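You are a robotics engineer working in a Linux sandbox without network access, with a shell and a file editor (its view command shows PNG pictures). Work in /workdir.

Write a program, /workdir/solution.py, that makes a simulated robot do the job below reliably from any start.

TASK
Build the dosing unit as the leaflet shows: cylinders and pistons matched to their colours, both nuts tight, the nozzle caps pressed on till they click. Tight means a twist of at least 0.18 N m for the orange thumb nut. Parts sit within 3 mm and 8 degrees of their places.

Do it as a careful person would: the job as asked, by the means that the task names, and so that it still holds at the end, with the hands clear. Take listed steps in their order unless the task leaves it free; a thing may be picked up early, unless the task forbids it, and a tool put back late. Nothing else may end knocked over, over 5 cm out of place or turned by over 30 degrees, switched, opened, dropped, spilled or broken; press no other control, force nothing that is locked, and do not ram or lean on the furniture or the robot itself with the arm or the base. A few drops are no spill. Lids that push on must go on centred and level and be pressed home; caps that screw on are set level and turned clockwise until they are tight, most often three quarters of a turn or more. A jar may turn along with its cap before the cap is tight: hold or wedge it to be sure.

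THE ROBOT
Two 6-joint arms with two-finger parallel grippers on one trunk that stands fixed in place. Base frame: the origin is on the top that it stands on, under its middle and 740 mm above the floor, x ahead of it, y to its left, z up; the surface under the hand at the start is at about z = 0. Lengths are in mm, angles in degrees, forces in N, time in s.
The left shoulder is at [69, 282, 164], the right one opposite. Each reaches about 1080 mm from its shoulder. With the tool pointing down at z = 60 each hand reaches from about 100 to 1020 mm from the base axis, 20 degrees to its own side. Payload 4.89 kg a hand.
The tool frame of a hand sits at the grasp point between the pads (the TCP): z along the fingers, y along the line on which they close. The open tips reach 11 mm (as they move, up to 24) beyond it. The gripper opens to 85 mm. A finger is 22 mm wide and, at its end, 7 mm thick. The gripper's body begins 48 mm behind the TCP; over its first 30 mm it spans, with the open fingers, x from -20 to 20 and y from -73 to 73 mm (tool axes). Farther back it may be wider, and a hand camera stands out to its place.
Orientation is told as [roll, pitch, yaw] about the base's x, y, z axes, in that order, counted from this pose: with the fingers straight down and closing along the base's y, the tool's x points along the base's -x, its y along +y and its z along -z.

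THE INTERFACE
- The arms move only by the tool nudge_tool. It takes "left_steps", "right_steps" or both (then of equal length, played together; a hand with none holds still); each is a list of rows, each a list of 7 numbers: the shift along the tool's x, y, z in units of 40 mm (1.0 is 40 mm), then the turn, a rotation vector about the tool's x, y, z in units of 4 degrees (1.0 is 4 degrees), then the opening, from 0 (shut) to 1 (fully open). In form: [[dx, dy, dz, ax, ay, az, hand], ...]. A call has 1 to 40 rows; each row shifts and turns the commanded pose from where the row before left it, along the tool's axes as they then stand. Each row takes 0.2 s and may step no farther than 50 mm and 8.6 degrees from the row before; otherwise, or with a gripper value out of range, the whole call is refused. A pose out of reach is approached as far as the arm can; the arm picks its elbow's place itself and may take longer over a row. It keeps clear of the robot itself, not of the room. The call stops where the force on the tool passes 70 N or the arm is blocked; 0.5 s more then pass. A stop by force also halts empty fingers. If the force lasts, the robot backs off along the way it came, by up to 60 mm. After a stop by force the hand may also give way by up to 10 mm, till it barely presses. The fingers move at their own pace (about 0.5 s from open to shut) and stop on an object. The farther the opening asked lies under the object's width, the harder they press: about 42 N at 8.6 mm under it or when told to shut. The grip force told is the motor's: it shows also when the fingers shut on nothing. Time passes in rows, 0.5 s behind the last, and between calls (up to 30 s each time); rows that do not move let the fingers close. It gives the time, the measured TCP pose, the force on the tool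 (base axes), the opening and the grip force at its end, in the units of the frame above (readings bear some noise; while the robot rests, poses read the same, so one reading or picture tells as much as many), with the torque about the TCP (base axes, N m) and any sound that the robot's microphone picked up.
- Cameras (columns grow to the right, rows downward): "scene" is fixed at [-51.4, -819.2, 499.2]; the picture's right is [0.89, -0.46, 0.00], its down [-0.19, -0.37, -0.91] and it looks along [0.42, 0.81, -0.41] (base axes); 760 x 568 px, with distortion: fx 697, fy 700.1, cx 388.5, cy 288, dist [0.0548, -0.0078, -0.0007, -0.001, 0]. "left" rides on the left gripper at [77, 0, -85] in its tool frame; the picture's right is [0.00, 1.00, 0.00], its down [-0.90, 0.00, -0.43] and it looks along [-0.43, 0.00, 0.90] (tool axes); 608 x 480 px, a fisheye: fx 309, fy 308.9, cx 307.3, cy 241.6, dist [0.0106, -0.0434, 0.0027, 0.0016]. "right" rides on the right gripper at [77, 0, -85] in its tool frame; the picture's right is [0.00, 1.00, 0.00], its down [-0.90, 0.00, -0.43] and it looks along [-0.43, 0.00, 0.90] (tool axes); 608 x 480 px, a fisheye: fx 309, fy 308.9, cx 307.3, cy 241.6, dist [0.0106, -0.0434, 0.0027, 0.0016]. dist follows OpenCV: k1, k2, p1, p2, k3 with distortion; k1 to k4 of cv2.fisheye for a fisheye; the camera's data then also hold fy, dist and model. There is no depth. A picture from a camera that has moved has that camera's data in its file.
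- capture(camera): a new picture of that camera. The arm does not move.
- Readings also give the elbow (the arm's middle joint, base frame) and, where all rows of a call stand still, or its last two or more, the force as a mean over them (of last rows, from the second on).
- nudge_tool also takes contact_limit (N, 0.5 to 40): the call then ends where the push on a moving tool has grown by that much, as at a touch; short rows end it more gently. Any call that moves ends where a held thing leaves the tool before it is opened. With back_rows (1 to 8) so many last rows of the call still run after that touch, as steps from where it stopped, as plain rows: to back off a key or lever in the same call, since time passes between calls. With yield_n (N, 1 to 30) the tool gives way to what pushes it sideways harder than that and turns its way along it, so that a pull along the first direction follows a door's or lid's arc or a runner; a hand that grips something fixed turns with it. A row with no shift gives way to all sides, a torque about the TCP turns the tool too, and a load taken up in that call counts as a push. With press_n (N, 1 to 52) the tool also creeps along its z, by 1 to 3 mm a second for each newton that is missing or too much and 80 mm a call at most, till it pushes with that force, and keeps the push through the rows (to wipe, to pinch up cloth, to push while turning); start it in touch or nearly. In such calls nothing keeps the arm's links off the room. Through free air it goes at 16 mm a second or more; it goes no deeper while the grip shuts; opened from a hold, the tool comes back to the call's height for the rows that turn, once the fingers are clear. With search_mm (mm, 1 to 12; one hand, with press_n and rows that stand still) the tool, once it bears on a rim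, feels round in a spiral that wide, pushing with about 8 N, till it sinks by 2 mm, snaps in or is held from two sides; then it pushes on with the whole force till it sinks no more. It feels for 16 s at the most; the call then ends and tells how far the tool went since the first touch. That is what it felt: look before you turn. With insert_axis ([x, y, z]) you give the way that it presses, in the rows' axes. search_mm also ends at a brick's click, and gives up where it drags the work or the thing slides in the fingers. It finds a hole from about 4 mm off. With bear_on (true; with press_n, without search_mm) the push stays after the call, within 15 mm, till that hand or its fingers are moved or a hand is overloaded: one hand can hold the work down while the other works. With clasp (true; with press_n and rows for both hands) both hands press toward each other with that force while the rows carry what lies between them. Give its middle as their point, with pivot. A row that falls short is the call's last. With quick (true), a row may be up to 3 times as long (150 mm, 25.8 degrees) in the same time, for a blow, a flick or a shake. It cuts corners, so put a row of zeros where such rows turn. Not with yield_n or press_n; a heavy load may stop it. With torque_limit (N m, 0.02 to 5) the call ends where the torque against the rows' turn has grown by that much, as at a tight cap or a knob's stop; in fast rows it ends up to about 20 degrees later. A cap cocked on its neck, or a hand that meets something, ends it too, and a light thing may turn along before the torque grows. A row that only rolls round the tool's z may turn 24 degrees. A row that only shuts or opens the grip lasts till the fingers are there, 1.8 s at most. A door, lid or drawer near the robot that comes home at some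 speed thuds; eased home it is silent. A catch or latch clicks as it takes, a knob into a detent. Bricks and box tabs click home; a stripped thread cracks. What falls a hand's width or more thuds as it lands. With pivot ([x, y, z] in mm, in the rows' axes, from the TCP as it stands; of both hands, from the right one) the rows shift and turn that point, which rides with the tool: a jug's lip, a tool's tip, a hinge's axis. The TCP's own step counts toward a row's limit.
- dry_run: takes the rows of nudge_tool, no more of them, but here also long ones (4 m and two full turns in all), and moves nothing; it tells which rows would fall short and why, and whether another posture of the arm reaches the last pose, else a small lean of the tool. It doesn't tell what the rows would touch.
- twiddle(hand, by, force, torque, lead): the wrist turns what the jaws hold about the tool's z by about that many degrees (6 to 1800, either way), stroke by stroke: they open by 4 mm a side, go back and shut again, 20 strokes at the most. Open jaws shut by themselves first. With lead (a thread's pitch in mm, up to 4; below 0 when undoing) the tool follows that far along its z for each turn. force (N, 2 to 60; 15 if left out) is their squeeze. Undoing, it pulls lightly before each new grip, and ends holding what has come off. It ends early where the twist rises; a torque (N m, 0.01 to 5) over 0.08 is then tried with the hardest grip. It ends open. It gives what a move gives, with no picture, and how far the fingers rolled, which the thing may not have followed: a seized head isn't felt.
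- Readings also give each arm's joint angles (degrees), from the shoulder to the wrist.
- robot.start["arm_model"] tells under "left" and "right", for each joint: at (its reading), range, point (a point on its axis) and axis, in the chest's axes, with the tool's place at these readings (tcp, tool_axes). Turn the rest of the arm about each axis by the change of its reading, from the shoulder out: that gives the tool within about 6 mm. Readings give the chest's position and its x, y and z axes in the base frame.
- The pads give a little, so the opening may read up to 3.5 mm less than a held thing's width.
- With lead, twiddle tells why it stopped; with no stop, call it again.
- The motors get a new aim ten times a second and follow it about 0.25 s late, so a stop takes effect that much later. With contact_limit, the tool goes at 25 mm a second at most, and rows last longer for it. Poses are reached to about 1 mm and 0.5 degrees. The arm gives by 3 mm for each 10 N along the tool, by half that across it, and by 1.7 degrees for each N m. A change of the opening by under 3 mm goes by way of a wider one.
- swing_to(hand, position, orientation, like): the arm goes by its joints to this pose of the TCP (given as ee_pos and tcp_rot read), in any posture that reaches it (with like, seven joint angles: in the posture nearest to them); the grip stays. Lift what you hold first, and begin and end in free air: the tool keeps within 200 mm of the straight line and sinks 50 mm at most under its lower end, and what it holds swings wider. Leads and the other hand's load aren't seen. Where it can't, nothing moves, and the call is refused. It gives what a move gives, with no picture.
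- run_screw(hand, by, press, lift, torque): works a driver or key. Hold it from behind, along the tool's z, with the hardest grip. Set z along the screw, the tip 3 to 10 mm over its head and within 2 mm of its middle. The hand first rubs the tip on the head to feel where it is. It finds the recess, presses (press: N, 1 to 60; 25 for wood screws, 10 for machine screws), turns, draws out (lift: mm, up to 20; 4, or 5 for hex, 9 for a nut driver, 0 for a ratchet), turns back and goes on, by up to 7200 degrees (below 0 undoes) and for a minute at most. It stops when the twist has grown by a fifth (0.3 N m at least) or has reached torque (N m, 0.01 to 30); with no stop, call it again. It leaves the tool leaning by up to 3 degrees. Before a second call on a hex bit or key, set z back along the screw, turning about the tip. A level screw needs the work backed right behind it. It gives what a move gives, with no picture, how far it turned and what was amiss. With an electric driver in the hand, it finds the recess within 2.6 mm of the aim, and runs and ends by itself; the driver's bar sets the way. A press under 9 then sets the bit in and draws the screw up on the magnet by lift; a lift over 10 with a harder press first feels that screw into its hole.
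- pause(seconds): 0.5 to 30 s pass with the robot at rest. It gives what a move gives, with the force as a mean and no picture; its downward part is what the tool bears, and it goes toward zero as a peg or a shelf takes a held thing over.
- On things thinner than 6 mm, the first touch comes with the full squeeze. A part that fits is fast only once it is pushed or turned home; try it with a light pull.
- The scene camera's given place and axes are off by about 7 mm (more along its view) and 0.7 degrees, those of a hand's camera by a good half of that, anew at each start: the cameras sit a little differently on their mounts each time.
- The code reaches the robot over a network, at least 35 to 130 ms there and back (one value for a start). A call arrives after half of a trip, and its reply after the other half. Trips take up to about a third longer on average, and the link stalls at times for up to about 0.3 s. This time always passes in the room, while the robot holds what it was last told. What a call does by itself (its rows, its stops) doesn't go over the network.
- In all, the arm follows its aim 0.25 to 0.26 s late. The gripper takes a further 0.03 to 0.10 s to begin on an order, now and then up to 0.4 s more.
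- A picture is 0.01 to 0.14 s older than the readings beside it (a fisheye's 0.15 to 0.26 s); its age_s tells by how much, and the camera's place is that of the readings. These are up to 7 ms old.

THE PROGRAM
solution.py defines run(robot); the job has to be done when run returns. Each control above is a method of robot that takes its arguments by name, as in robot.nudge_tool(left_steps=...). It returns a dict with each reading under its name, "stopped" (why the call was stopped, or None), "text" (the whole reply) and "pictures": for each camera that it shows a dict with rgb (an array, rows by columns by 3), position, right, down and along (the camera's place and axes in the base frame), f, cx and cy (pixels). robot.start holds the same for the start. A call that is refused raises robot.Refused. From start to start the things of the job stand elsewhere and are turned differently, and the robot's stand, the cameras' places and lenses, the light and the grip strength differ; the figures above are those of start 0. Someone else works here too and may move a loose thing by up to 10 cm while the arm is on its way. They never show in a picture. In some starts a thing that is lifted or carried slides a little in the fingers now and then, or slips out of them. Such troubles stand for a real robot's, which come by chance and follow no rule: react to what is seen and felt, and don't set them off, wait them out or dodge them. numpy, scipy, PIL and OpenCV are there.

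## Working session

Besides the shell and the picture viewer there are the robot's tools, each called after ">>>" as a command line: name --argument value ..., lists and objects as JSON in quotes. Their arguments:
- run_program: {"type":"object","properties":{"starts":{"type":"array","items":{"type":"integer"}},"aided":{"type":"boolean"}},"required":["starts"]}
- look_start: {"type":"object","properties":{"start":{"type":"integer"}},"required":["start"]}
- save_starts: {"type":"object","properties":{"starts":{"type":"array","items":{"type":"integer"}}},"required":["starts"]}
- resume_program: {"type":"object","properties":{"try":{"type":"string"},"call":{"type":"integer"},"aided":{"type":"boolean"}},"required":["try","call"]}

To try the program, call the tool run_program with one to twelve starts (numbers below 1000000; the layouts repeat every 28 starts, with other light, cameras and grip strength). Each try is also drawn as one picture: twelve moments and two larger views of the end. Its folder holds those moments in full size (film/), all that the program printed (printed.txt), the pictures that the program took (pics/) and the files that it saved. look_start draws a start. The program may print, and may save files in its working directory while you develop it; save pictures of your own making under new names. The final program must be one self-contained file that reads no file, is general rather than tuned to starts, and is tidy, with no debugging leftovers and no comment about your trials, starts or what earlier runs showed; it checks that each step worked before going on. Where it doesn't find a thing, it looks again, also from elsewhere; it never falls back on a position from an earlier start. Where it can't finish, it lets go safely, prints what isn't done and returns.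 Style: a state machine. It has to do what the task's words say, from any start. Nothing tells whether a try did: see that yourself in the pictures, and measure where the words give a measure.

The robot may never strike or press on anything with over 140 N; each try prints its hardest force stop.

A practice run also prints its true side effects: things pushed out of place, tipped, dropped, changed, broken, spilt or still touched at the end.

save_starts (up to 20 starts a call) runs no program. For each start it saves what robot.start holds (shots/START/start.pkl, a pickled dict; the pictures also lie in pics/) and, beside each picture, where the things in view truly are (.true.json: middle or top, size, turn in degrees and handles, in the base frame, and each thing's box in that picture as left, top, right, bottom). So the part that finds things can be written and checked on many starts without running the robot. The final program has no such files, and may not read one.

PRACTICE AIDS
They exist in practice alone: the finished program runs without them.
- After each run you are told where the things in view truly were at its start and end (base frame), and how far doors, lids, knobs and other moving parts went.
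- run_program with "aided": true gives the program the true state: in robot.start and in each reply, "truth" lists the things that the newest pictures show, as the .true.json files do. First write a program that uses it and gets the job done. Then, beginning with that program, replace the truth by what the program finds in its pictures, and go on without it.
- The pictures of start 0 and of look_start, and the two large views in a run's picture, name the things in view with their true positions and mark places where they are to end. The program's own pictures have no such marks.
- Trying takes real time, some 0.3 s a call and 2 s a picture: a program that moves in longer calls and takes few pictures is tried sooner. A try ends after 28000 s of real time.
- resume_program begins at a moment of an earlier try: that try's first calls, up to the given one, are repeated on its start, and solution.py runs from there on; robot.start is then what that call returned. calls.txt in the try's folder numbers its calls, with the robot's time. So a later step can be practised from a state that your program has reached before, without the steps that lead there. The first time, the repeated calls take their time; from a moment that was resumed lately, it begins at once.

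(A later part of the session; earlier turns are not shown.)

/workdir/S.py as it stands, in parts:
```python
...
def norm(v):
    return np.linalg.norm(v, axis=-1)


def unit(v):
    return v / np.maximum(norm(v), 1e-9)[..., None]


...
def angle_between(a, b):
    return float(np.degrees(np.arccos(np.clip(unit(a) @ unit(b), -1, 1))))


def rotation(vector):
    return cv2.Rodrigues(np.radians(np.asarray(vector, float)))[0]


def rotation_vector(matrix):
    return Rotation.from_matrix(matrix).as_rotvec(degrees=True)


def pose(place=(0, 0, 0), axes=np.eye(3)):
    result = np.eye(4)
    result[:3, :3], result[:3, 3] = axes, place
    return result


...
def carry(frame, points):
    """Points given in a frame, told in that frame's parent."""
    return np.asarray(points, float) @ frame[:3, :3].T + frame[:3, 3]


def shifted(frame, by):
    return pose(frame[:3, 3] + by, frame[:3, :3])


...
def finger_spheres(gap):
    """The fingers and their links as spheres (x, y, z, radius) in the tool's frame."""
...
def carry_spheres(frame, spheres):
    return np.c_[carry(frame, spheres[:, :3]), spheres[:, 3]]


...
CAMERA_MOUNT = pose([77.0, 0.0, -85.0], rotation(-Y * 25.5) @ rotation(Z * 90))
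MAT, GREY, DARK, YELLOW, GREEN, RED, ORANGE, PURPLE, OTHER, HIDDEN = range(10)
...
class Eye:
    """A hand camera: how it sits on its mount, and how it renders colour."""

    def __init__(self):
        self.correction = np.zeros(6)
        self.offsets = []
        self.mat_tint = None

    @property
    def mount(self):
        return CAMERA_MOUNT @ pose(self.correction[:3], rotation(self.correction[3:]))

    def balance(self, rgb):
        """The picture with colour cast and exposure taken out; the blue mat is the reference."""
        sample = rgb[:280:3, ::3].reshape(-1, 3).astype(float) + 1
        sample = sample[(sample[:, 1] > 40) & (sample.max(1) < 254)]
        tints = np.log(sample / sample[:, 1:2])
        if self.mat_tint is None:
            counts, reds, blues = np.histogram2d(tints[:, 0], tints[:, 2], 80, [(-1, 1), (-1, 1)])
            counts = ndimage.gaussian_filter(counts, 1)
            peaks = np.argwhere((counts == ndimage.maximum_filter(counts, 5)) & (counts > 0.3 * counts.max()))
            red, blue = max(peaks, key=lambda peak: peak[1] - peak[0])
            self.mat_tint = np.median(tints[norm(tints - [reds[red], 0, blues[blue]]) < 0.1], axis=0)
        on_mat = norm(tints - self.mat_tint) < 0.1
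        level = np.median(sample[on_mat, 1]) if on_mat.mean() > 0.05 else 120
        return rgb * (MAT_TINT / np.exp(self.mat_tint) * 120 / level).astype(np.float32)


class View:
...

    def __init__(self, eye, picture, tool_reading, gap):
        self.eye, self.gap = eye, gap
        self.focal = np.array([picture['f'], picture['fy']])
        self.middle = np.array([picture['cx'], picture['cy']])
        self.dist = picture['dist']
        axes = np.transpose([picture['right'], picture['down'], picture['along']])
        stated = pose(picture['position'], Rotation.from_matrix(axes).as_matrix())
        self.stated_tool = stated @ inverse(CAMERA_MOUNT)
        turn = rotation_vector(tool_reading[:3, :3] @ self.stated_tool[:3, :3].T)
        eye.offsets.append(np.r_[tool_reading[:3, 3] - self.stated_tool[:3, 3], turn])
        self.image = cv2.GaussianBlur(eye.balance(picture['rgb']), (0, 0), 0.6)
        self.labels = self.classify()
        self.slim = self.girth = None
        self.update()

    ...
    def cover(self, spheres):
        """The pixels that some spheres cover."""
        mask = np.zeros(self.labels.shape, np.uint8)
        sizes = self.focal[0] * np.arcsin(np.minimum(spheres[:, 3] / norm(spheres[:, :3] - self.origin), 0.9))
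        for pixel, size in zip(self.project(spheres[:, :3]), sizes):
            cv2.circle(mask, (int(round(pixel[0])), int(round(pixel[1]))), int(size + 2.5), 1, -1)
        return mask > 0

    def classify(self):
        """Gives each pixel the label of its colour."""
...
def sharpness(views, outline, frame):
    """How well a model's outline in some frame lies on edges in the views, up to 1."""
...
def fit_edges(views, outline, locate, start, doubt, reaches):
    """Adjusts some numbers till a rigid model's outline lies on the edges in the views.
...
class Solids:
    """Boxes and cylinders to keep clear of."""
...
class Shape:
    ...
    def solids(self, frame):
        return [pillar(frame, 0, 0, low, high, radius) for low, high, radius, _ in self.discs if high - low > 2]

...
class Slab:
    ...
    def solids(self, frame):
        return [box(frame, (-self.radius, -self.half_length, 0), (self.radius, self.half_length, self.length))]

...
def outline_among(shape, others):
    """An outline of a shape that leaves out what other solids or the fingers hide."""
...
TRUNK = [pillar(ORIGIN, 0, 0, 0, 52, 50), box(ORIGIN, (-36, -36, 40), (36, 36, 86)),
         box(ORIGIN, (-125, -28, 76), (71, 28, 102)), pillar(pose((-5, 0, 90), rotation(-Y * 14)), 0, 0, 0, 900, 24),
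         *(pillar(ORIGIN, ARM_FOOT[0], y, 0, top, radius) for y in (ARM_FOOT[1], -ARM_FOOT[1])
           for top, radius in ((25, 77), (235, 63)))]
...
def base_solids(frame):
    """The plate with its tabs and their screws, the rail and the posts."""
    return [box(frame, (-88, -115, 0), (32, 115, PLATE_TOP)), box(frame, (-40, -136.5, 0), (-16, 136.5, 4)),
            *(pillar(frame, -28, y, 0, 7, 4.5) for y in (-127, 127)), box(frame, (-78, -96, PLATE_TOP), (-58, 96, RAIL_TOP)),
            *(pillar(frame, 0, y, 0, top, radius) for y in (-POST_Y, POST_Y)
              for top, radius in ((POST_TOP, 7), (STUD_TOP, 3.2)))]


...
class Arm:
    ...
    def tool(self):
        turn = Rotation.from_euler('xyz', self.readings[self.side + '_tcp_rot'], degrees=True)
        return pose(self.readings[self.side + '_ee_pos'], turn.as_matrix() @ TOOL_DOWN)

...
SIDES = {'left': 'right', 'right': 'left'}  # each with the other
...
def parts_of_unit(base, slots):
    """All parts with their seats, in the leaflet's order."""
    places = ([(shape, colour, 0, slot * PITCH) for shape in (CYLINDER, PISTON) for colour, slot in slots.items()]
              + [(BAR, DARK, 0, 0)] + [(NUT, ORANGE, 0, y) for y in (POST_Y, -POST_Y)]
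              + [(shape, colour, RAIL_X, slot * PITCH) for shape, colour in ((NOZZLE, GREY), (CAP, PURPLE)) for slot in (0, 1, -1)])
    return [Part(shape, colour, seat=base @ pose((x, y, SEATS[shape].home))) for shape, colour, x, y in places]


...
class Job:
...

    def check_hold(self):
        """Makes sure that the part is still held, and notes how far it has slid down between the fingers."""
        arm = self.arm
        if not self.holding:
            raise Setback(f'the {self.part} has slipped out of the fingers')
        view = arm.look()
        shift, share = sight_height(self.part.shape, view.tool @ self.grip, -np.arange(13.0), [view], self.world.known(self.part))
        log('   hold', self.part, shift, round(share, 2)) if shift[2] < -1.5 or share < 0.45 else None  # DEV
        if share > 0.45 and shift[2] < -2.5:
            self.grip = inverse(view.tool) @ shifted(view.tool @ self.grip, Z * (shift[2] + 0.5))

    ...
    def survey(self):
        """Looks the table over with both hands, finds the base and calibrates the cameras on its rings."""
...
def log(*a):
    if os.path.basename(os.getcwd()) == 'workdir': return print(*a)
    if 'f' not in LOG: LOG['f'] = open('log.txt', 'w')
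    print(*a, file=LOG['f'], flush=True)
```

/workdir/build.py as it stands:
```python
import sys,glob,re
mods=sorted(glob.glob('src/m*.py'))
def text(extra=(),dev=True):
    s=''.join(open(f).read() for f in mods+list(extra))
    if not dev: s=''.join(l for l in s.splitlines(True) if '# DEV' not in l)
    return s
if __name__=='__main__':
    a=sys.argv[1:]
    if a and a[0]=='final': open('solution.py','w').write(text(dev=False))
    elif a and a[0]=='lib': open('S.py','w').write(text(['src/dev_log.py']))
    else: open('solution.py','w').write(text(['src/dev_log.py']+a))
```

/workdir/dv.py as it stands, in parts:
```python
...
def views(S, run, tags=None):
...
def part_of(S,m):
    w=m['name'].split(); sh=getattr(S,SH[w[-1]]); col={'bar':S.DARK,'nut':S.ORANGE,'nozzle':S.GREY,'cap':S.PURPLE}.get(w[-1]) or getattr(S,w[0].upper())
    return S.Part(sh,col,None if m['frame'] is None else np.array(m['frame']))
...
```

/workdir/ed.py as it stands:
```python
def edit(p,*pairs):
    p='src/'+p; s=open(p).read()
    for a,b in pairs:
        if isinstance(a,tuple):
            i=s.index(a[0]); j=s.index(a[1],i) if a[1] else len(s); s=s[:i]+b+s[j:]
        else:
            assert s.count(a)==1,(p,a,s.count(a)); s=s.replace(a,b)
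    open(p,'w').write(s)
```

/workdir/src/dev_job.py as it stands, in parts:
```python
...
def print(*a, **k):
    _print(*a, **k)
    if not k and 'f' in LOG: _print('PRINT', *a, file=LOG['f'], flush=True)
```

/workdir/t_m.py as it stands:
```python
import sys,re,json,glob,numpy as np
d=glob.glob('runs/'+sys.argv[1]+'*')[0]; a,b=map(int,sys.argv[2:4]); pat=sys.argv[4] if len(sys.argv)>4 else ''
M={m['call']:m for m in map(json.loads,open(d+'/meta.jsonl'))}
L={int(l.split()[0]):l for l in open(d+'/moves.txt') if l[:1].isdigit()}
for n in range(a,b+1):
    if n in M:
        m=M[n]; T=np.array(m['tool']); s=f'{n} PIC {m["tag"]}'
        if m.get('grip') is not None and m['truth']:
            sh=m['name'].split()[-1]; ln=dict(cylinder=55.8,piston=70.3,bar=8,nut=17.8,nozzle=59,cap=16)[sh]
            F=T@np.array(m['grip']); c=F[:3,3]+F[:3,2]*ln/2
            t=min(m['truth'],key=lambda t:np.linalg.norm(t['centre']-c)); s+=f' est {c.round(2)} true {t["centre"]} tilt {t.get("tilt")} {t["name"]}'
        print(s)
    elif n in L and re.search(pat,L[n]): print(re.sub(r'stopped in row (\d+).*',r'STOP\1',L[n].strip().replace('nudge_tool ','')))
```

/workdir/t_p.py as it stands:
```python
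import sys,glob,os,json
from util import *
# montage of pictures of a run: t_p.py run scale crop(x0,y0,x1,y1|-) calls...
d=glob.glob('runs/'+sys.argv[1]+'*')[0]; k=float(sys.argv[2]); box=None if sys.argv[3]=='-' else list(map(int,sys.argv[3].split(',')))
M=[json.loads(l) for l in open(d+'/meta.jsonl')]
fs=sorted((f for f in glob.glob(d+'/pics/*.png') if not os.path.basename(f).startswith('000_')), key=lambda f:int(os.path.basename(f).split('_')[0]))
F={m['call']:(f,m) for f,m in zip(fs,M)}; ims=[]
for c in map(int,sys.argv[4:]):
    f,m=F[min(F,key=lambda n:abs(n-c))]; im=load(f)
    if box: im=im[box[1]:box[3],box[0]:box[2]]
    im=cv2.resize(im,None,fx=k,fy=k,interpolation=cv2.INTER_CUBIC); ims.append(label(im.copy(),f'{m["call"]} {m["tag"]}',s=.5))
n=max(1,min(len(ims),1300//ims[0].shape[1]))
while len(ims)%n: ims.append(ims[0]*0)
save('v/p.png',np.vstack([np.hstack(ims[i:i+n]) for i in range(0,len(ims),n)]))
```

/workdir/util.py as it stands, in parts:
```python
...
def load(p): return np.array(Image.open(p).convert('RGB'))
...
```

```bash
cd /workdir && cat > t_cal2.py <<'E'
import S,sys,glob,json,os
from S import *
for d in sorted(glob.glob('runs/01[57]_*')):
    fs=sorted((f for f in glob.glob(d+'/pics/*.json') if not os.path.basename(f).startswith('000_') and 'true' not in f), key=lambda f:int(os.path.basename(f).split('_')[0]))
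    M=[json.loads(l) for l in open(d+'/meta.jsonl')]
    out=d[-4:]
    for side in SIDES:
        A=[];b=[];b2=[]
        for f,m in zip(fs,M):
            if m['side']!=side: continue
            p=json.load(open(f)); T=np.array(m['tool'])
            st=pose(p['position'],Rotation.from_matrix(np.transpose([p['right'],p['down'],p['along']])).as_matrix())
            A.append(np.c_[np.eye(3),T[:3,:3]]); b.append((T@CAMERA_MOUNT)[:3,3]-st[:3,3]); b2.append(rotation_vector((T@CAMERA_MOUNT)[:3,:3]@st[:3,:3].T))
        A=np.vstack(A); x=np.linalg.lstsq(A,np.concatenate(b),rcond=None)[0]; y=np.linalg.lstsq(A,np.concatenate(b2),rcond=None)[0]
        out+=f' {side[0]} {x.round(1)} r{np.std(A@x-np.concatenate(b)):.2f} rot {y[3:].round(2)} r{np.std(A@y-np.concatenate(b2)):.2f}'
    print(out)
E
python3 t_cal2.py
```

```text
2801 l [ 0.8  0.2  0.2  0.2 -0.1 -0.4] r0.16 rot [-0.   -0.01  0.02] r0.03 r [-0.2  0.7  0.7  0.2 -0.  -0.4] r0.15 rot [ 0.   -0.02  0.01] r0.03
2802 l [ 0.7  0.4  0.1  0.2 -0.  -0.4] r0.15 rot [-0.01 -0.02 -0.02] r0.03 r [-0.5  0.6  0.4  0.1 -0.  -0.7] r0.17 rot [-0.   -0.03  0.09] r0.03
2804 l [ 0.7  0.6  0.2  0.1 -0.1 -0.4] r0.18 rot [-0.02 -0.02  0.02] r0.03 r [-0.5  0.6  0.9  0.2  0.  -0.3] r0.16 rot [-0.   -0.01  0.02] r0.03
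2805 l [ 0.   0.9  0.3  0.2 -0.  -0.3] r0.17 rot [ 0.   -0.01 -0.05] r0.03 r [-0.8 -0.   0.8  0.2 -0.  -0.5] r0.16 rot [-0.   -0.02  0.01] r0.03
2806 l [-0.9 -0.1  0.1  0.2 -0.  -0.4] r0.15 rot [-0.   -0.02 -0.01] r0.03 r [ 0.1 -0.8  0.9  0.2 -0.  -0.3] r0.16 rot [-0.   -0.02 -0.01] r0.03
2807 l [-0.7  0.4  0.2  0.2  0.  -0.4] r0.15 rot [-0.01 -0.02 -0.02] r0.03 r [-0.3 -0.7  0.7  0.2 -0.  -0.5] r0.12 rot [-0.01 -0.03 -0.03] r0.03
2808 l [-0.  -0.7  0.   0.2 -0.  -0.5] r0.16 rot [-0.   -0.01  0.01] r0.03 r [ 0.7 -0.   0.6  0.1  0.  -0.5] r0.17 rot [ 0.01 -0.01 -0.01] r0.03
2809 l [-0.1  1.   0.2  0.1 -0.1 -0.4] r0.15 rot [ 0.01 -0.01 -0.  ] r0.03 r [-0.8 -0.1  0.9  0.2  0.  -0.3] r0.15 rot [ 0.   -0.02  0.01] r0.03
2810 l [-0.6 -0.7  0.4  0.1  0.  -0.2] r0.16 rot [ 0.01 -0.01  0.03] r0.03 r [ 0.7 -0.5  0.8  0.2  0.  -0.4] r0.16 rot [ 0.   -0.01 -0.  ] r0.03
2811 l [ 0.1 -1.1  0.2  0.1 -0.  -0.4] r0.16 rot [-0.01 -0.    0.02] r0.03 r [ 1.   0.2  1.   0.2  0.  -0.5] r0.17 rot [ 0.   -0.02  0.  ] r0.03
2812 l [ 1.   0.2  0.3  0.2  0.  -0.3] r0.18 rot [-0.   -0.02  0.01] r0.03 r [-0.2  1.   1.   0.2  0.  -0.5] r0.17 rot [ 0.   -0.02  0.  ] r0.03
2813 l [-0.8  0.2  0.   0.7  0.1 -1.7] r0.15 rot [ 0.01 -0.02 -0.01] r0.03 r [-0.2 -0.8  0.8  0.1  0.1 -0.5] r0.16 rot [ 0.01 -0.01 -0.03] r0.03
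2814 l [-0.3  0.7  0.1  0.2 -0.  -0.5] r0.15 rot [-0.   -0.02 -0.  ] r0.03 r [-0.5 -0.4  0.7  0.2  0.  -0.5] r0.17 rot [ 0.01 -0.02  0.02] r0.03
2815 l [ 0.5  0.6  0.2  0.1  0.  -0.3] r0.16 rot [-0.   -0.01 -0.02] r0.03 r [-0.5  0.4  0.6  0.2  0.1 -0.5] r0.15 rot [ 0.   -0.01 -0.01] r0.03
2816 l [-1.   0.   0.3 -0.2  0.  -0.5] r0.17 rot [-0.01 -0.01  0.  ] r0.03 r [ 0.  -0.9  1.   0.1  0.  -0.3] r0.18 rot [ 0.01 -0.01  0.03] r0.03
2817 l [-0.6 -0.9  0.2  0.2  0.1 -0.4] r0.14 rot [-0.   -0.03 -0.01] r0.03 r [ 0.8 -0.5  0.8  0.2 -0.  -0.5] r0.15 rot [-0.   -0.01 -0.03] r0.03
2818 l [-0.6 -0.9  0.2  0.1  0.  -0.4] r0.18 rot [-0.   -0.02  0.02] r0.03 r [ 0.8 -0.4  0.8  0.2  0.  -0.5] r0.18 rot [ 0.01 -0.01 -0.01] r0.03
2819 l [ 0.1  1.1  0.4  0.1  0.  -0.2] r0.14 rot [ 0.   -0.01  0.  ] r0.03 r [-1.   0.   1.1  0.2 -0.  -0.4] r0.16 rot [ 0.   -0.02  0.01] r0.03
2820 l [ 0.7  0.2  0.2 -2.  -0.  -1.4] r0.16 rot [ 0.   -0.01 -0.  ] r0.03 r [-0.2  0.6  0.7  0.1  0.  -0.4] r0.16 rot [ 0.   -0.01  0.  ] r0.03
2821 l [-0.7  0.8  0.2  0.2  0.1 -0.3] r0.15 rot [-0.   -0.02  0.05] r0.03 r [-0.6 -0.7  0.9  0.2  0.1 -0.6] r0.16 rot [ 0. -0. -0.] r0.03
2822 l [-1.1 -0.3  0.1  0.1 -0.  -0.5] r0.17 rot [ 0.   -0.01  0.  ] r0.03 r [ 0.4 -0.9  1.1  0.1 -0.  -0.4] r0.15 rot [-0.01 -0.   -0.01] r0.03
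2823 l [-0.9  0.6  0.2  0.2 -0.  -0.4] r0.14 rot [-0.01 -0.01  0.  ] r0.03 r [-0.5 -0.8  1.   0.1  0.  -0.4] r0.15 rot [-0.   -0.01  0.02] r0.03
2824 l [ 0.6  1.   0.2  0.1 -0.1 -0.4] r0.16 rot [ 0.01 -0.01 -0.  ] r0.03 r [-0.9  0.6  1.   0.2 -0.  -0.5] r0.16 rot [-0.01 -0.02 -0.  ] r0.03
2826 l [ 0.2 -0.9  0.1  0.2  0.  -0.5] r0.17 rot [ 0.01 -0.01  0.  ] r0.03 r [ 0.7  0.2  1.   0.2  0.  -0.3] r0.15 rot [ 0.01 -0.    0.03] r0.03
```

```bash
cd /workdir && cp -r src old/src_017 && python3 - <<'E'
from ed import edit
edit('m1_camera.py',
 ("        self.offsets = []\n",""),
 (("    def __init__(self, eye, picture, tool_reading, gap):","    @property\n    def origin"),
'''    def __init__(self, eye, picture, tool, gap):
        self.eye, self.tool, self.gap = eye, tool, gap
        self.focal = np.array([picture['f'], picture['fy']])
        self.middle = np.array([picture['cx'], picture['cy']])
        self.dist = picture['dist']
        self.image = cv2.GaussianBlur(eye.balance(picture['rgb']), (0, 0), 0.6)
        self.labels = self.classify()
        self.frame = self.fingers = self.slim = self.girth = None
        self.update()

    def update(self):
        """Takes over the eye's present calibration."""
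        self.frame = self.tool @ self.eye.mount
        self.fingers = self.cover(carry_spheres(self.tool, finger_spheres(round(self.gap))))

'''))
E
python3 build.py lib; cat > t_cal3.py <<'E'
import S,dv,sys,glob,pickle,os
from S import *
C={}
for d in sorted(glob.glob('runs/01[57]_*')):
    run=os.path.basename(d); V,U=dv.survey(S,run)
    C[run]={v.side:v.eye.correction for v in V}
    print(run[-4:],*[((U[s][0][:2,3]+2.5)%5-2.5).round(2) for s in SIDES],*[C[run][s].round(1) for s in SIDES],flush=True)
pickle.dump(C,open('cal_new.pkl','wb'))
E
python3 t_cal3.py; cat t_a.py
```

```text
2801 [-0.08 -0.04] [0.04 0.07] [ 2.2 -1.1 10.5 -0.6 -0.3 -0. ] [ 1.3 -2.6  7.1 -0.2  0.3  0.1]
2802 [-0.09 -0.06] [-0.02  0.01] [ 3.7  3.3  0.5 -0.6  0.2  0.3] [ 0.6 -0.4 -3.1  0.1  0.6 -0.2]
2804 [-0.13  0.09] [ 0.04 -0.  ] [ 2.7 -4.5  0.7 -0.1 -0.   0.1] [ 1.6  1.   3.8 -0.8 -0.3 -0.7]
2805 [-0.1   0.03] [-0.06 -0.02] [-4.6  3.1  6.8 -0.1 -0.4  0.2] [ 1.5  3.8  0.  -0.2 -0.4  0.3]
2806 [ 0.03 -0.06] [ 0.16 -0.09] [-2.9  0.8  3.4  0.1  0.2 -0.1] [-1.7  3.5  3.  -0.   0.1 -0.4]
2807 [0.07 0.05] [ 0.08 -0.09] [-0.8  3.4  4.3 -0.2  0.3  0.4] [0.5 0.8 4.8 0.2 0.2 0.2]
2808 [ 0.02 -0.11] [ 0.01 -0.06] [-1.5  4.1  1.6 -0.4 -0.4 -0. ] [-2.1 -0.  -1.2 -0.1 -0.  -0.2]
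2809 [0.17 0.2 ] [0.09 0.1 ] [ 2.5 -1.5  9.  -0.4  0.   0.1] [ 1.   1.8 -5.1 -0.4  0.1  0. ]
2810 [ 0.01 -0.04] [ 0.13 -0.01] [-2.  -4.8 -2.4 -0.2  0.1  0.4] [-0.4  0.3 -0.6  0.  -0.1 -0.1]
2811 [ 0.13 -0.01] [-0.   -0.04] [-0.7  0.6  2.   0.2  0.1 -0.3] [-2.1 -4.   8.3 -0.   0.2 -0.2]
2812 [0.14 0.15] [0.11 0.14] [ 0.5  0.9  6.7 -0.   0.5 -0.2] [-1.9 -0.6 -1.9  0.   0.3 -0.3]
2813 [ 0.08 -0.03] [-0.02 -0.07] [-5.7  4.7 -9.2  0.   0.1 -0.2] [ 2.1 -2.2  0.1 -0.3  0.5 -0.2]
2814 [0.   0.04] [-0.12  0.16] [ 1.1  3.3 -5.9 -0.1  0.1  0. ] [ 3.4  1.7 -4.6  0.1  0.3 -0.4]
2815 [ 0.08 -0.12] [-0.04 -0.06] [ 0.6  0.9 -4.  -0.3 -0.3 -0.1] [ 0.1 -2.  -4.7 -0.1  0.   0. ]
2816 [0.04 0.02] [0.13 0.02] [ 3.7  4.7  1.1  0.  -0.3  0. ] [ 0.1  3.3 -3.1  0.1  0.1 -0.1]
2817 [ 0.13 -0.15] [-0.08 -0.08] [-1.  -3.5 -0.7 -0.1  0.1  0.1] [-0.9  0.2 -2.6  0.1  0.3 -0.1]
2818 [0.15 0.02] [ 0.08 -0.03] [ 0.  -3.2 -4.9 -0.3  0.2  0.1] [-3.8 -0.8  2.8 -0.1  0.2  0.1]
2819 [0.1  0.01] [ 0.03 -0.11] [ 0.1  2.6  8.  -0.5  0.5 -0. ] [-1.3  3.1 -0.9  0.1 -0.2 -0.3]
2820 [ 0.07 -0.  ] [0.02 0.04] [-1.7  4.7  9.2 -0.  -0.4  0.3] [ 0.2 -0.3  9.  -0.3  0.3 -0.1]
2821 [0.07 0.14] [0.2  0.02] [-0.7  2.5  3.1 -0.   0.2  0. ] [ 2.8  4.  -0.  -0.4 -0.1  0.2]
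2822 [ 0.16 -0.04] [ 0.03 -0.09] [ 1.2 -3.   6.1 -0.2  0.1  0.5] [ 1.1  1.3 -6.4 -0.1 -0.2  0. ]
2823 [ 0.21 -0.01] [ 0.02 -0.17] [-2.5  2.   7.3  0.1  0.3  0.5] [-2.  -0.1  7.6 -0.5 -0.3 -0.6]
2824 [ 0.08 -0.09] [ 0.   -0.04] [ 1.8 -1.5  9.8  0.  -0.  -0.4] [-0.5  3.3  2.8 -0.1  0.4 -0.3]
2826 [ 0.14 -0.02] [0.09 0.01] [ 1.5  0.3 -5.1 -0.3  0.1 -0. ] [ 0.9  0.2 -5.4 -0.   0.2 -0.3]
import t_w,sys,time,pickle,dv,S,copy
from S import *
LN=dict(cylinder=55.8,piston=70.3,bar=8,nut=17.8,nozzle=59,cap=16)
for run in sys.argv[1:]:
    job,w,V=t_w.world(run); fx=list(w.fixtures); lines=[]; S.log=lambda *a:lines.append(' '.join(map(str,a))); n=0
    for v in dv.calviews(S,run,('approach','transfer')):
        m=v.meta
        if m['tag']=='survey': continue
        w.fixtures=list(fx)
        for p,(f,s) in zip(w.parts,m['parts']):
            p.frame=None if f is None else np.array(f); p.seated=s
            if s: w.fixtures+=p.solids
        w.fix([]); p=w.parts[m['part']]; sh=m['name'].split()[-1]; lines.clear()
        C=[t for t in m['truth'] if sh in t['name']] or [dict(centre=[0,0,0],tilt=0)]
        if m['tag']=='transfer':
            F=v.tool@np.array(m['grip']); s,share=sight_height(p.shape,F,-np.arange(13.),[v],w.known(p)); c=carry(F,Z*LN[sh]/2); e=min(C,key=lambda t:norm(t['centre']-c))['centre']-c
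            if min(s[2],e[2])<-1.8 or share<.45: print(run[-4:],m['call'],sh,'hold est',s[2].round(1),'true',e[2].round(1),round(share,2))
            continue
        if not witnesses([v],p.summit,w.screens): print(run[-4:],m['call'],sh,'hidden'); continue
        ok=recheck(p,[v],w); c=carry(p.frame,Z*LN[sh]/2); t=min(C,key=lambda t:norm(t['centre']-c)); e=norm(t['centre']-c); n+=1
        if not ok or e>1.5 or abs(90-p.rise-t['tilt'])>7 or len(lines)>1: print(run[-4:],m['call'],sh,ok,'err',e.round(1),'rise',p.rise,'tilt',t['tilt'],'|',' | '.join(l[:l.index('[')] for l in lines))
```

```bash
cd /workdir && cat > t_g0.py <<'E'
import S,dv,sys,glob,pickle,os,json
from S import *
LN=dict(cylinder=55.8,piston=70.3,bar=8,nut=17.8,nozzle=59,cap=16)
CAL=pickle.load(open('cal_new.pkl','rb')); D=[]
for run in sorted(CAL):
    V=dv.views(S,run,('survey','grasp','transfer','check_hold')); src=None; first=False
    b=[l for l in open(f'runs/{run}/log.txt') if l.startswith('base')][0]; xy=np.array(b[b.index('[')+1:b.index(']')].split(),float); base=pose(np.round(xy/5)*5)
    for v in V:
        m=v.meta
        if m['tag']=='survey': continue
        v.eye.correction=CAL[run][v.side]; v.update()
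        if m['tag']=='grasp': src=v.tool; first=True; continue
        if not first: continue
        first=False
        p=dv.part_of(S,m); sh=m['name'].split()[-1]; G=np.array(m['grip']); F=v.tool@G; c=carry(F,Z*LN[sh]/2)
        C=[t for t in m['truth'] if sh in t['name']]
        if not C or abs(v.gap-m['width'])>3: continue
        t=min(C,key=lambda t:norm(t['centre']-c))
        parts=parts_of_unit(base,{YELLOW:-1,GREEN:0,RED:1}); sol=TRUNK+base_solids(base)
        for i,(q,(f,s)) in enumerate(zip(parts,m['parts'])):
            if f is not None and i!=m['part']: sol+=q.shape.solids(np.array(f))
        v.rgb=None; v.image=v.image.astype(np.float16)
        D.append(dict(run=run[-4:],call=m['call'],sh=sh,view=v,grip=G,src=src,err=(t['centre']-c)@v.tool[:3,:3],tilt=t['tilt'],solids=sol))
pickle.dump(D,open('/tmp/holds.pkl','wb')); print(len(D))
for d in D:
    if norm(d['err'])>2.4: print(d['run'],d['call'],d['sh'],d['err'].round(1),d['tilt'],(-d['src'][2,:3]).round(2),(-d['view'].tool[2,:3]).round(2))
E
python3 t_g0.py
```

```text
355
2810 106 piston [-1.9  0.   7.7] 1 [-0.25  0.    0.97] [-0.25 -0.    0.97]
2811 320 nozzle [-2.   0.4 -2.3] 95 [-0.26  0.    0.97] [0. 0. 1.]
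2812 92 cylinder [2. 0. 3.] 0 [ 0.42 -0.    0.91] [0.42 0.   0.91]
2816 87 cylinder [-0.3  0.1  3.9] 0 [ 0. -0.  1.] [0. 0. 1.]
2816 160 nut [ 0.6  0.4 -4.1] 1 [-0. -0.  1.] [-0. -0.  1.]
2816 265 nozzle [-1.6 -0.2  2.7] 2 [-0.58  0.    0.82] [ 0.82 -0.    0.57]
2818 261 nozzle [-3.2  0.4  8. ] 9 [-0.42 -0.    0.91] [ 0.91 -0.    0.42]
2819 248 nozzle [ 0.8 -0.9 -2.1] 95 [-0.26  0.    0.97] [ 0.01 -0.    1.  ]
2820 59 cylinder [ 2.4 -0.2 17.1] 0 [ 0. -0.  1.] [0.   0.01 1.  ]
```

```bash
cd /workdir && python3 t_m.py 017_start2816 150 172 | cut -c1-200; grep -n "nut" runs/017_start2816/log.txt | cut -c1-140; python3 t_p.py 017_start2816 2 200,150,420,330 153 157 160
```

```text
150 release left 7 t 326.6 [425.5, -60.0, 153.7] [0.1, 0.0, -90.0] F [0.5, 0.7, -0.3] M [-0.02, -0.01, 0.02] gap 34.4 0.1
151 PIC release
152 hover left 18 t 331.2 [328.7, 150.7, 76.6] [0.0, 0.1, -29.8] F [-0.1, 0.6, 0.3] M [-0.02, 0.01, 0.0] gap 42.0 0.0
153 PIC hover
154 grasp left 6 t 333.4 [329.5, 150.4, 62.3] [0.0, 0.1, -29.8] F [0.1, -0.5, 0.2] M [0.01, -0.03, -0.03] gap 42.0 0.1
155 grasp left 9 t 335.8 [329.6, 150.3, 27.7] [0.0, 0.1, -30.3] F [-0.1, -0.6, 0.5] M [-0.03, 0.02, -0.05] gap 42.0 0.1
156 grasp left 1 t 337.0 [329.6, 150.3, 27.7] [0.0, 0.1, -30.3] F [0.4, 0.0, 1.1] M [0.0, -0.02, 0.02] gap 27.1 43.6
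157 PIC grasp est [329.85 150.15   8.9 ] true [330.0, 150.0, 9.0] tilt 1 orange thumb nut
158 transfer left 7 t 339.2 [329.5, 150.3, 77.3] [0.0, 0.1, -30.3] F [0.6, 0.0, -0.6] M [-0.02, -0.02, 0.01] gap 27.1 43.9
159 transfer left 18 t 343.5 [425.6, 38.7, 155.7] [0.1, 0.1, -89.6] F [0.1, -0.1, 0.7] M [-0.02, -0.01, 0.0] gap 26.9 43.8
160 PIC check_hold est [425.63  38.41 136.9 ] true [426.0, 39.0, 141.0] tilt 1 orange thumb nut
161 insert left 6 t 345.6 [424.6, 38.3, 135.0] [0.1, 0.1, -90.0] F [0.1, -0.1, 0.3] M [0.01, 0.05, 0.03] gap 26.9 43.5
162 insert left 14 t 348.9 [425.1, 37.8, 124.3] [0.1, 0.1, -90.0] F [0.1, 0.3, 0.8] M [-0.01, 0.03, 0.01] gap 26.9 44.1  STOP14
163 tighten twiddle left 0 t 408.0 [424.8, 38.2, 122.5] [0.8, -0.6, 179.8] F [-0.4, -0.2, -0.3] M [0.01, -0.02, -0.03] gap 40.9 0.0
164 tighten left 6 t 409.8 [424.8, 38.1, 123.3] [0.8, -0.6, 179.8] F [0.1, 0.1, 0.1] M [0.06, -0.01, 0.04] gap 40.9 0.1
165 tighten twiddle left 0 t 470.1 [425.4, 38.2, 120.9] [0.8, -0.3, 179.5] F [-0.9, 0.2, -0.3] M [0.04, 0.0, 0.01] gap 40.9 0.1
166 tighten left 6 t 471.9 [425.1, 38.1, 123.7] [0.8, -0.3, 179.5] F [-0.8, 0.4, -0.1] M [-0.01, -0.01, 0.0] gap 40.9 0.1
167 tighten twiddle left 0 t 505.1 [424.9, 38.5, 123.0] [-0.6, -0.4, -62.8] F [-0.4, -0.4, -0.4] M [0.01, 0.01, 0.0] gap 41.2 0.2  the twist at the wrist rose to the torque asked for
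168 release left 1 t 506.1 [424.9, 38.5, 123.0] [-0.6, -0.4, -62.8] F [0.0, -0.4, 0.5] M [0.02, -0.02, 0.0] gap 36.1 0.0
169 release left 7 t 508.1 [425.5, 38.6, 173.1] [-0.6, -0.4, -62.8] F [-0.8, 0.0, 0.4] M [0.0, -0.02, -0.02] gap 36.1 0.1
170 PIC release
171 hover left 11 t 511.2 [419.4, 230.2, 77.5] [0.0, 0.0, -15.2] F [0.6, 0.2, -0.2] M [0.02, -0.03, -0.02] gap 41.9 0.0
172 PIC hover
12:   lead nut 1.09 [329.41 150.51  11.7 ] [ 0. -0.  1.]
13:   lead nut 1.09 [419.72 230.14  11.7 ] [0. 0. 1.]
29:   nut (array([329.41, 150.51,  11.7 ]), array([ 0., -0.,  1.]))
30:   nut (array([419.72, 230.14,  11.7 ]), array([0., 0., 1.]))
65:== t327 call 151 nut [329.41 150.51  11.7 ] left c3 slant 0 g14/8 lift 0.0 to [424.77  37.95  95.  ]
66:recheck nut 1.05 0.91 [329.82 150.1   11.7 ] [ 0. -0.  1.]
67:   hold nut [-0.25  0.14 -9.01] 0.35
68:insert nut nudge 0 0 height 1.6 lift 0.0 off [ 0.37 -0.45] 
72:   seat nut shift [0.33 0.49 0.91] share 0.85 True
73:== t508 call 170 nut [419.72 230.14  11.7 ] left c3 slant 0 g14/8 lift 0.0 to [ 424.81 -158.05   95.  ]
74:recheck nut 1.06 0.87 [420.4  230.16  11.7 ] [0. 0. 1.]
75:   other nut 1.06 0.89 [420.4  230.17  11.7 ] [0. 0. 1.]
76:insert nut nudge 0 0 height 4.8 lift 0.0 off [ 0.14 -0.02] 
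80:   seat nut shift [0.15 0.47 0.69] share 0.84 True
```

View /workdir/v/p.png

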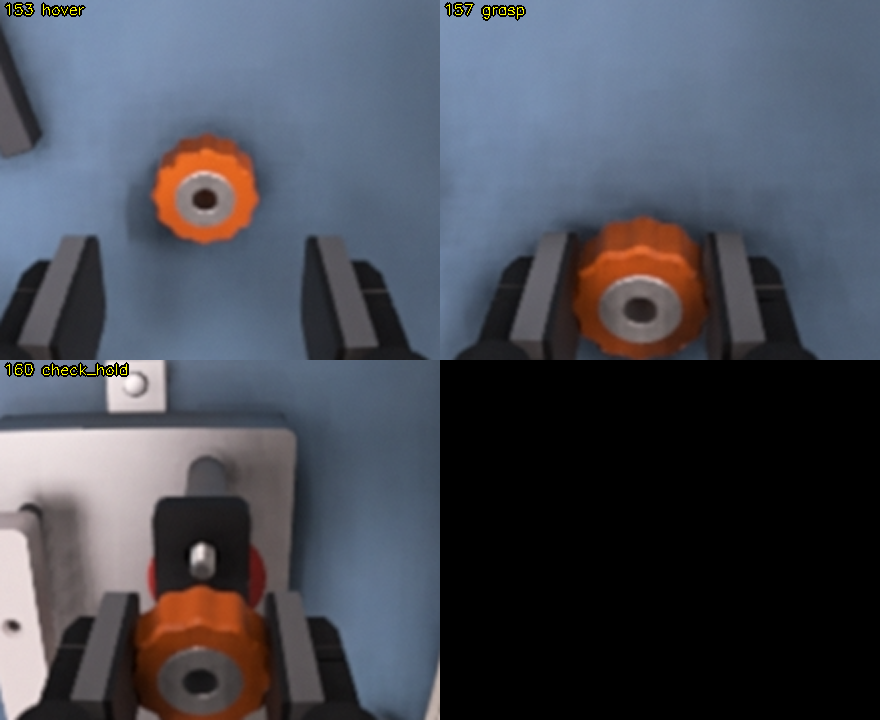

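```bash
cd /workdir && cat > t_g1.py <<'E'
import S,dv,sys,pickle,time,collections
from S import *
D=pickle.load(open('/tmp/holds.pkl','rb'))
def sight_slide(shape, frame, first_down, view, others):
    outline = outline_among(shape, others)
    count = 1 + int(angle_between(first_down, -Z) / 18)
    ways = unit(np.linspace(first_down, -Z, count))
    slides = [way * length for way in ways for length in np.arange(-8, 21.0)]
    slide = max(slides, key=lambda s: sharpness([view], outline, shifted(frame, s)) - PEN * norm(s))
    key = carry(frame, Z*shape.key_height); axes = view.tool[:3,:3]
    def locate(n):
        return pose(key + n[:3], rotation(axes[:,1]*n[3]) @ frame[:3,:3]) @ pose(-Z*shape.key_height)
    fits = [fit_edges([view], outline, locate, np.r_[s,0], [0.7,0.7,0.7, 2], (3, 1.5)) for s in (0*Z, slide)]
    return fits
PEN=float(sys.argv[1]); rnd=np.random.default_rng(1); R=[]
for i,d in enumerate(D):
    if i%int(sys.argv[2]) and norm(d['err'])<2.4 and d['sh']!='nozzle': continue
    v=d['view']; v.image=v.image.astype(np.float32); sh=getattr(S,dv.SH[d['sh']]); others=Solids(d['solids'])
    down=v.tool[:3,:3]@(-d['src'][2,:3]); err=v.tool[:3,:3]@d['err']
    for L in (0, rnd.choice([-5,4,7,10,15])):
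        w=unit(down+(rnd.random()<.3)*rnd.random()*(-Z-down)); F=shifted(v.tool@d['grip'],-L*w)
        (n0,s0),(n1,s1)=sight_slide(sh,F,down,v,others)
        R.append(dict(id=(d['run'],d['call']),sh=d['sh'],L=L,true=err+L*w,n0=n0,s0=s0,n1=n1,s1=s1,cone=angle_between(down,-Z)))
pickle.dump(R,open('/tmp/slides.pkl','wb'))
E
cat > t_g2.py <<'E'
import pickle,numpy as np,sys
np.set_printoptions(precision=1,suppress=True)
R=pickle.load(open('/tmp/slides.pkl','rb')); n=np.linalg.norm; GAIN=float(sys.argv[1]); MIN=float(sys.argv[2])
for sh in ('cylinder','piston','bar','nut','nozzle','cap'):
    Q=[r for r in R if r['sh']==sh]; A=[r for r in Q if n(r['true'])<2.4]; B=[r for r in Q if n(r['true'])>=3.5]
    det=lambda r: n(r['n1'][:3])>MIN and r['s1']>r['s0']+GAIN
    print(sh,'still',len(A),'share0 min/5%/med',np.percentile([r['s0'] for r in A],[0,5,50])*100,'false',sum(map(det,A)),'| slid',len(B),'missed',sum(not det(r) for r in B),'wrong>3',sum(det(r) and n(r['n1'][:3]-r['true'])>3 for r in B))
    if len(sys.argv)>3:
      for r in Q:
        if (det(r) and n(r['true'])<2.4) or (n(r['true'])>=3.5 and (not det(r) or n(r['n1'][:3]-r['true'])>3)): print('   ',r['id'],'true',r['true'],'cone',round(r['cone']),r['n0'],round(r['s0'],2),r['n1'],round(r['s1'],2))
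E
time python3 t_g1.py 0.003 3; python3 t_g2.py 0.05 2.5 v
```

```text
cylinder still 23 share0 min/5%/med [51.9 67.3 71. ] false 1 | slid 29 missed 1 wrong>3 0
    ('2820', 59) true [ -1.9   1.4 -24.1] cone 0 [-0.4  0.4  0.2  1.6] 0.4 [-0.   0.1 -1.3  1.2] 0.36
    ('2820', 158) true [-1.7  0.8 -0.4] cone 0 [-0.8  0.7  0.4  2.2] 0.52 [-0.7  0.8 -2.5  0.7] 0.72
piston still 23 share0 min/5%/med [55.9 57.1 69.8] false 0 | slid 25 missed 0 wrong>3 0
bar still 6 share0 min/5%/med [59.8 63.5 76.8] false 0 | slid 6 missed 0 wrong>3 0
nut still 17 share0 min/5%/med [63.6 63.6 70.7] false 0 | slid 18 missed 0 wrong>3 0
nozzle still 87 share0 min/5%/med [46.2 56.6 74.5] false 16 | slid 88 missed 14 wrong>3 26
    ('2801', 213) true [-0.5  0.4  0.1] cone 90 [ 1.4 -0.   0.1 -0.7] 0.81 [ 4.2 -0.9  0.2 -0.8] 0.86
    ('2801', 230) true [-0.1 -0.   0.5] cone 90 [-0.2 -1.9  0.2  0.1] 0.67 [-0.2 -3.3 -0.1  0.4] 0.72
    ('2801', 230) true [-0.1 -4.   0.5] cone 90 [-0.2 -1.6 -0.2  0.2] 0.57 [-0.2 -7.4 -0.1  0.5] 0.72
    ('2802', 230) true [-0.2  0.1  0.3] cone 90 [1.4 0.2 0.3 0.3] 0.57 [ 2.7  0.6 -0.   2.1] 0.64
    ('2802', 265) true [ 0.1  0.2 -0.1] cone 90 [ 0.4  0.3 -0.1  0.1] 0.75 [ 4.3  2.5 -1.4  2.7] 0.85
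    ('2802', 265) true [ 6.4  3.9 -7. ] cone 90 [-0.   0.2  0.8  1.8] 0.43 [ 9.4  5.5 -8.1  1.5] 0.8
    ('2804', 214) true [-4.4 -2.3  2.2] cone 90 [1.  0.7 0.3 0.2] 0.69 [-1.5 -0.7  2.4  1.7] 0.79
    ('2804', 245) true [-4.5  1.5 -0.1] cone 90 [-0.   0.1  0.6 -1. ] 0.78 [-1.5  0.6  0.6 -0.3] 0.82
    ('2805', 318) true [-0.1  0.6  1.6] cone 90 [ 1.  -0.2 -0.1  2.1] 0.75 [ 4.5 -1.2 -0.2  2.1] 0.82
    ('2805', 318) true [ 6.7 -1.3  1.6] cone 90 [ 0.7 -0.   0.5  1.5] 0.61 [11.2 -3.  -0.3  2.1] 0.82
    ('2805', 359) true [-4.5 -0.5 -0.9] cone 90 [-0.1  0.1 -0.1 -0.1] 0.79 [ 0.5  0.3 -0.5  3.1] 0.8
    ('2806', 215) true [-0.1 -0.   0.3] cone 90 [ 0.7 -0.  -0.2  2.3] 0.56 [ 3.8  1.  -0.2  2.4] 0.7
    ('2806', 215) true [14.4  3.9  0.3] cone 90 [-0.  -0.4  0.6  1.7] 0.53 [18.3  4.8 -0.2  2.5] 0.7
    ('2806', 246) true [ 0.2 -0.2  0.4] cone 90 [ 1.  -1.4  0.2 -1.4] 0.6 [ 2.8 -2.9  0.1  0.9] 0.65
    ('2806', 246) true [ 6.2 -6.2 -5.1] cone 90 [ 0.  -0.9 -0.2  0.9] 0.44 [ 12.9 -12.9  -5.1   1.5] 0.72
    ('2808', 268) true [-0.5  0.6  0.3] cone 90 [ 1.1  0.5 -0.1  0.1] 0.56 [ 4.3  1.4 -0.   2.2] 0.68
    ('2808', 268) true [-0.3  0.6 -3.7] cone 90 [-0.1  0.2  0.7  1.4] 0.49 [ 3.6  1.2 -3.6  2.1] 0.73
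    ('2808', 289) true [ 0.1  0.  -4. ] cone 1 [-0.2  0.6 -0.  -0.5] 0.59 [-0.3  0.5 -4.3  0.6] 0.61
    ('2809', 231) true [ -0.5   0.3 -14.2] cone 0 [-0.1 -0.2 -0.5  1.2] 0.41 [  0.3   0.2 -17.2   0.1] 0.7
    ('2810', 303) true [-5.3 -1.3  0.9] cone 90 [-0.6  0.1 -0.1  2.7] 0.59 [ 1.5  0.6 -0.4 -1.2] 0.64
    ('2811', 243) true [  6.7  -6.8 -12.1] cone 90 [ 0.2  0.1 -0.2 -0.6] 0.37 [ 11.9 -11.3 -11.3   0.3] 0.8
    ('2812', 362) true [ 6.  -2.1 -0.1] cone 90 [ 1.6 -0.6 -0.3 -0.3] 0.68 [ 9.3 -2.5 -0.3  1. ] 0.84
    ('2812', 380) true [-4.6 -0.  -0.2] cone 90 [-1.2 -0.1  0.   4.3] 0.72 [-2.7 -0.1  0.2  1.4] 0.65
    ('2814', 212) true [0.2 0.  0.4] cone 90 [1.5 1.7 0.1 0.7] 0.73 [ 2.4  2.6 -0.1  1.7] 0.8
    ('2814', 212) true [ 0.5  0.3 -9.6] cone 90 [ 0.6  0.8 -1.   0.4] 0.5 [  5.    5.1 -11.    3.4] 0.79
    ('2814', 227) true [-3.8 -2.9 -0.4] cone 90 [0.2 0.4 0.7 1.3] 0.82 [0.5 0.6 0.9 0.9] 0.84
    ('2815', 223) true [8.9 4.9 0.8] cone 90 [ 0.9 -0.   0.1 -0.6] 0.64 [12.7  7.3  0.1 -0. ] 0.69
    ('2816', 199) true [-0.8 -0.2 -0.5] cone 90 [ 1.4 -1.4 -0.5  1.3] 0.79 [ 2.3 -2.2 -0.6  2.5] 0.86
    ('2816', 199) true [  9.8 -10.8  -0.4] cone 90 [ 0.8 -0.4  0.5 -0.8] 0.48 [ 14.1 -14.1  -0.4   2.1] 0.83
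    ('2816', 214) true [-0.2  0.9 -6.9] cone 0 [-0.3  0.1  0.8 -1.2] 0.62 [-0.3  0.1  0.8 -1.2] 0.62
    ('2816', 235) true [ 3.  -2.8  0.1] cone 90 [ 1.2 -0.1 -0.1 -0.3] 0.62 [ 5.9 -5.2 -0.2  1.5] 0.57
    ('2816', 265) true [  3.6  -1.2 -15.2] cone 90 [-0.5  0.4  0.4 -3.7] 0.5 [ 10.1  -2.8 -15.7   0.9] 0.84
    ('2817', 208) true [-0.4  1.3  6. ] cone 90 [ 0.3 -0.9 -0.3  0.1] 0.73 [ 0.7 -2.2  4.7  1.2] 0.85
    ('2818', 217) true [ 1.5 -3.2  0.7] cone 90 [ 0.4 -0.4  0.  -1.7] 0.49 [ 2.5 -8.2  0.1  1.6] 0.64
    ('2818', 261) true [18.1 -4.5 -0.4] cone 90 [ 0.2 -0.2  0.2  0.4] 0.44 [12.6 -3.3 -2.6  2.6] 0.58
    ('2819', 217) true [-0.4  0.6  0.3] cone 90 [ 0.8 -2.9 -0.1  1.6] 0.74 [ 1.1 -4.  -0.2  2.6] 0.85
    ('2819', 217) true [ 0.1 -1.5 -9.5] cone 90 [ 0.2 -0.3 -0.5  0.9] 0.55 [  1.9  -6.7 -10.1   3. ] 0.83
    ('2819', 233) true [-5.6 -0.5 -0.4] cone 90 [-0.7  0.1  0.5  3.6] 0.8 [-0.4  0.1  1.   0.9] 0.83
    ('2819', 265) true [-0.4  0.1  0. ] cone 90 [ 0.7 -1.1  0.   3.3] 0.79 [ 2.  -3.4 -0.1  2.2] 0.85
    ('2819', 265) true [-2.1  3.   3.7] cone 90 [ 0.3 -0.6  0.3  0.2] 0.69 [0.  0.  3.7 1.8] 0.83
    ('2820', 357) true [12.8  3.7 -6.8] cone 90 [ 0.7  0.1  0.6 -2. ] 0.37 [18.6  5.2 -5.5  0.4] 0.8
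    ('2821', 263) true [-0.3  0.   5.7] cone 0 [ 0.1  0.3 -0.2  0.8] 0.65 [0.  1.1 3.7 0.3] 0.7
    ('2821', 278) true [ 0.2 -0.3  0.5] cone 90 [ 1.3 -0.8 -0.2 -2.7] 0.69 [ 3.6 -3.1  0.   2.3] 0.79
    ('2822', 228) true [ 0.  -1.7 -4.2] cone 0 [-0.   0.6 -0.9 -1.1] 0.54 [ 0.2  0.5 -6.4 -0.6] 0.58
    ('2822', 244) true [ 4.9 -4.7  1.3] cone 90 [0.1 0.1 0.4 0.2] 0.5 [ 9.7 -9.6  0.3  0.7] 0.72
    ('2822', 273) true [-0.1 -0.1  0.2] cone 90 [ 0.3 -1.8  0.2  0. ] 0.68 [ 0.2 -3.6 -0.1  1.7] 0.83
    ('2822', 273) true [ -0.  -10.1   0.2] cone 90 [ 0.3 -0.4  0.1  2.3] 0.48 [  0.3 -13.6  -0.1   1.8] 0.85
    ('2823', 297) true [ 2.2  0.3 -0.8] cone 90 [ 2.   0.2 -0.9 -2.1] 0.73 [ 4.   0.2 -1.2 -1.1] 0.85
    ('2823', 297) true [17.2  0.3 -0.8] cone 90 [-0.   0.  -0.1  0.2] 0.43 [ 5.3 -0.1 -1.4  1.5] 0.57
    ('2823', 317) true [-0.1  0.3 -6.9] cone 15 [ 0.3  0.1 -1.2  0.8] 0.46 [ 0.3  0.7 -3.5  1.2] 0.58
    ('2823', 336) true [ 5.6 -3.2 -0.1] cone 90 [ 0.7 -0.1  0.   0.3] 0.69 [ 8.7 -4.5 -0.   0.7] 0.81
    ('2824', 211) true [-1.7  4.4  0.2] cone 90 [ 0.2 -0.8 -0.6  1.4] 0.73 [ 0.7 -2.8 -1.  -0.3] 0.79
    ('2824', 276) true [-4.8  1.  -0. ] cone 90 [-0.8  0.2  0.1  0.5] 0.88 [-1.9  0.5  0.2  1.4] 0.89
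    ('2826', 213) true [-3.9  3.9  0.5] cone 90 [-0.5  0.3  0.2 -2.9] 0.61 [-0.5  0.4  0.9  1. ] 0.82
    ('2826', 245) true [ 0.5 -0.1 -0. ] cone 90 [ 1.7 -1.5 -0.2  2.1] 0.67 [ 3.7 -3.7 -0.9  1.3] 0.75
    ('2826', 245) true [ 7.5 -7.2  0. ] cone 90 [ 0.3 -0.1 -0.3  1.4] 0.5 [ 10.6 -10.6  -0.6   2.4] 0.76
cap still 18 share0 min/5%/med [40.3 53.5 66. ] false 1 | slid 18 missed 1 wrong>3 2
    ('2806', 474) true [ 4.  13.8 -1. ] cone 90 [0.4 0.6 0.1 0.6] 0.45 [ -0.    0.  -17.    0.9] 0.6
    ('2806', 707) true [ 0.2  0.  -0.2] cone 90 [ 0.1 -0.1  0.2 -1.4] 0.4 [  0.    0.1 -11.   -1.9] 0.6
    ('2806', 707) true [ 1.3  3.9 -0.2] cone 90 [ 0.2 -0.1 -0.1 -0.8] 0.52 [  0.1  -0.1 -11.3  -1.4] 0.71
    ('2815', 381) true [ 0.1 -0.2  5.3] cone 0 [ 0.4  0.6 -0.4 -2.5] 0.58 [0.2 0.5 3.3 0.1] 0.54
real	1m49.335s
user	1m47.538s
sys	0m0.743s
```

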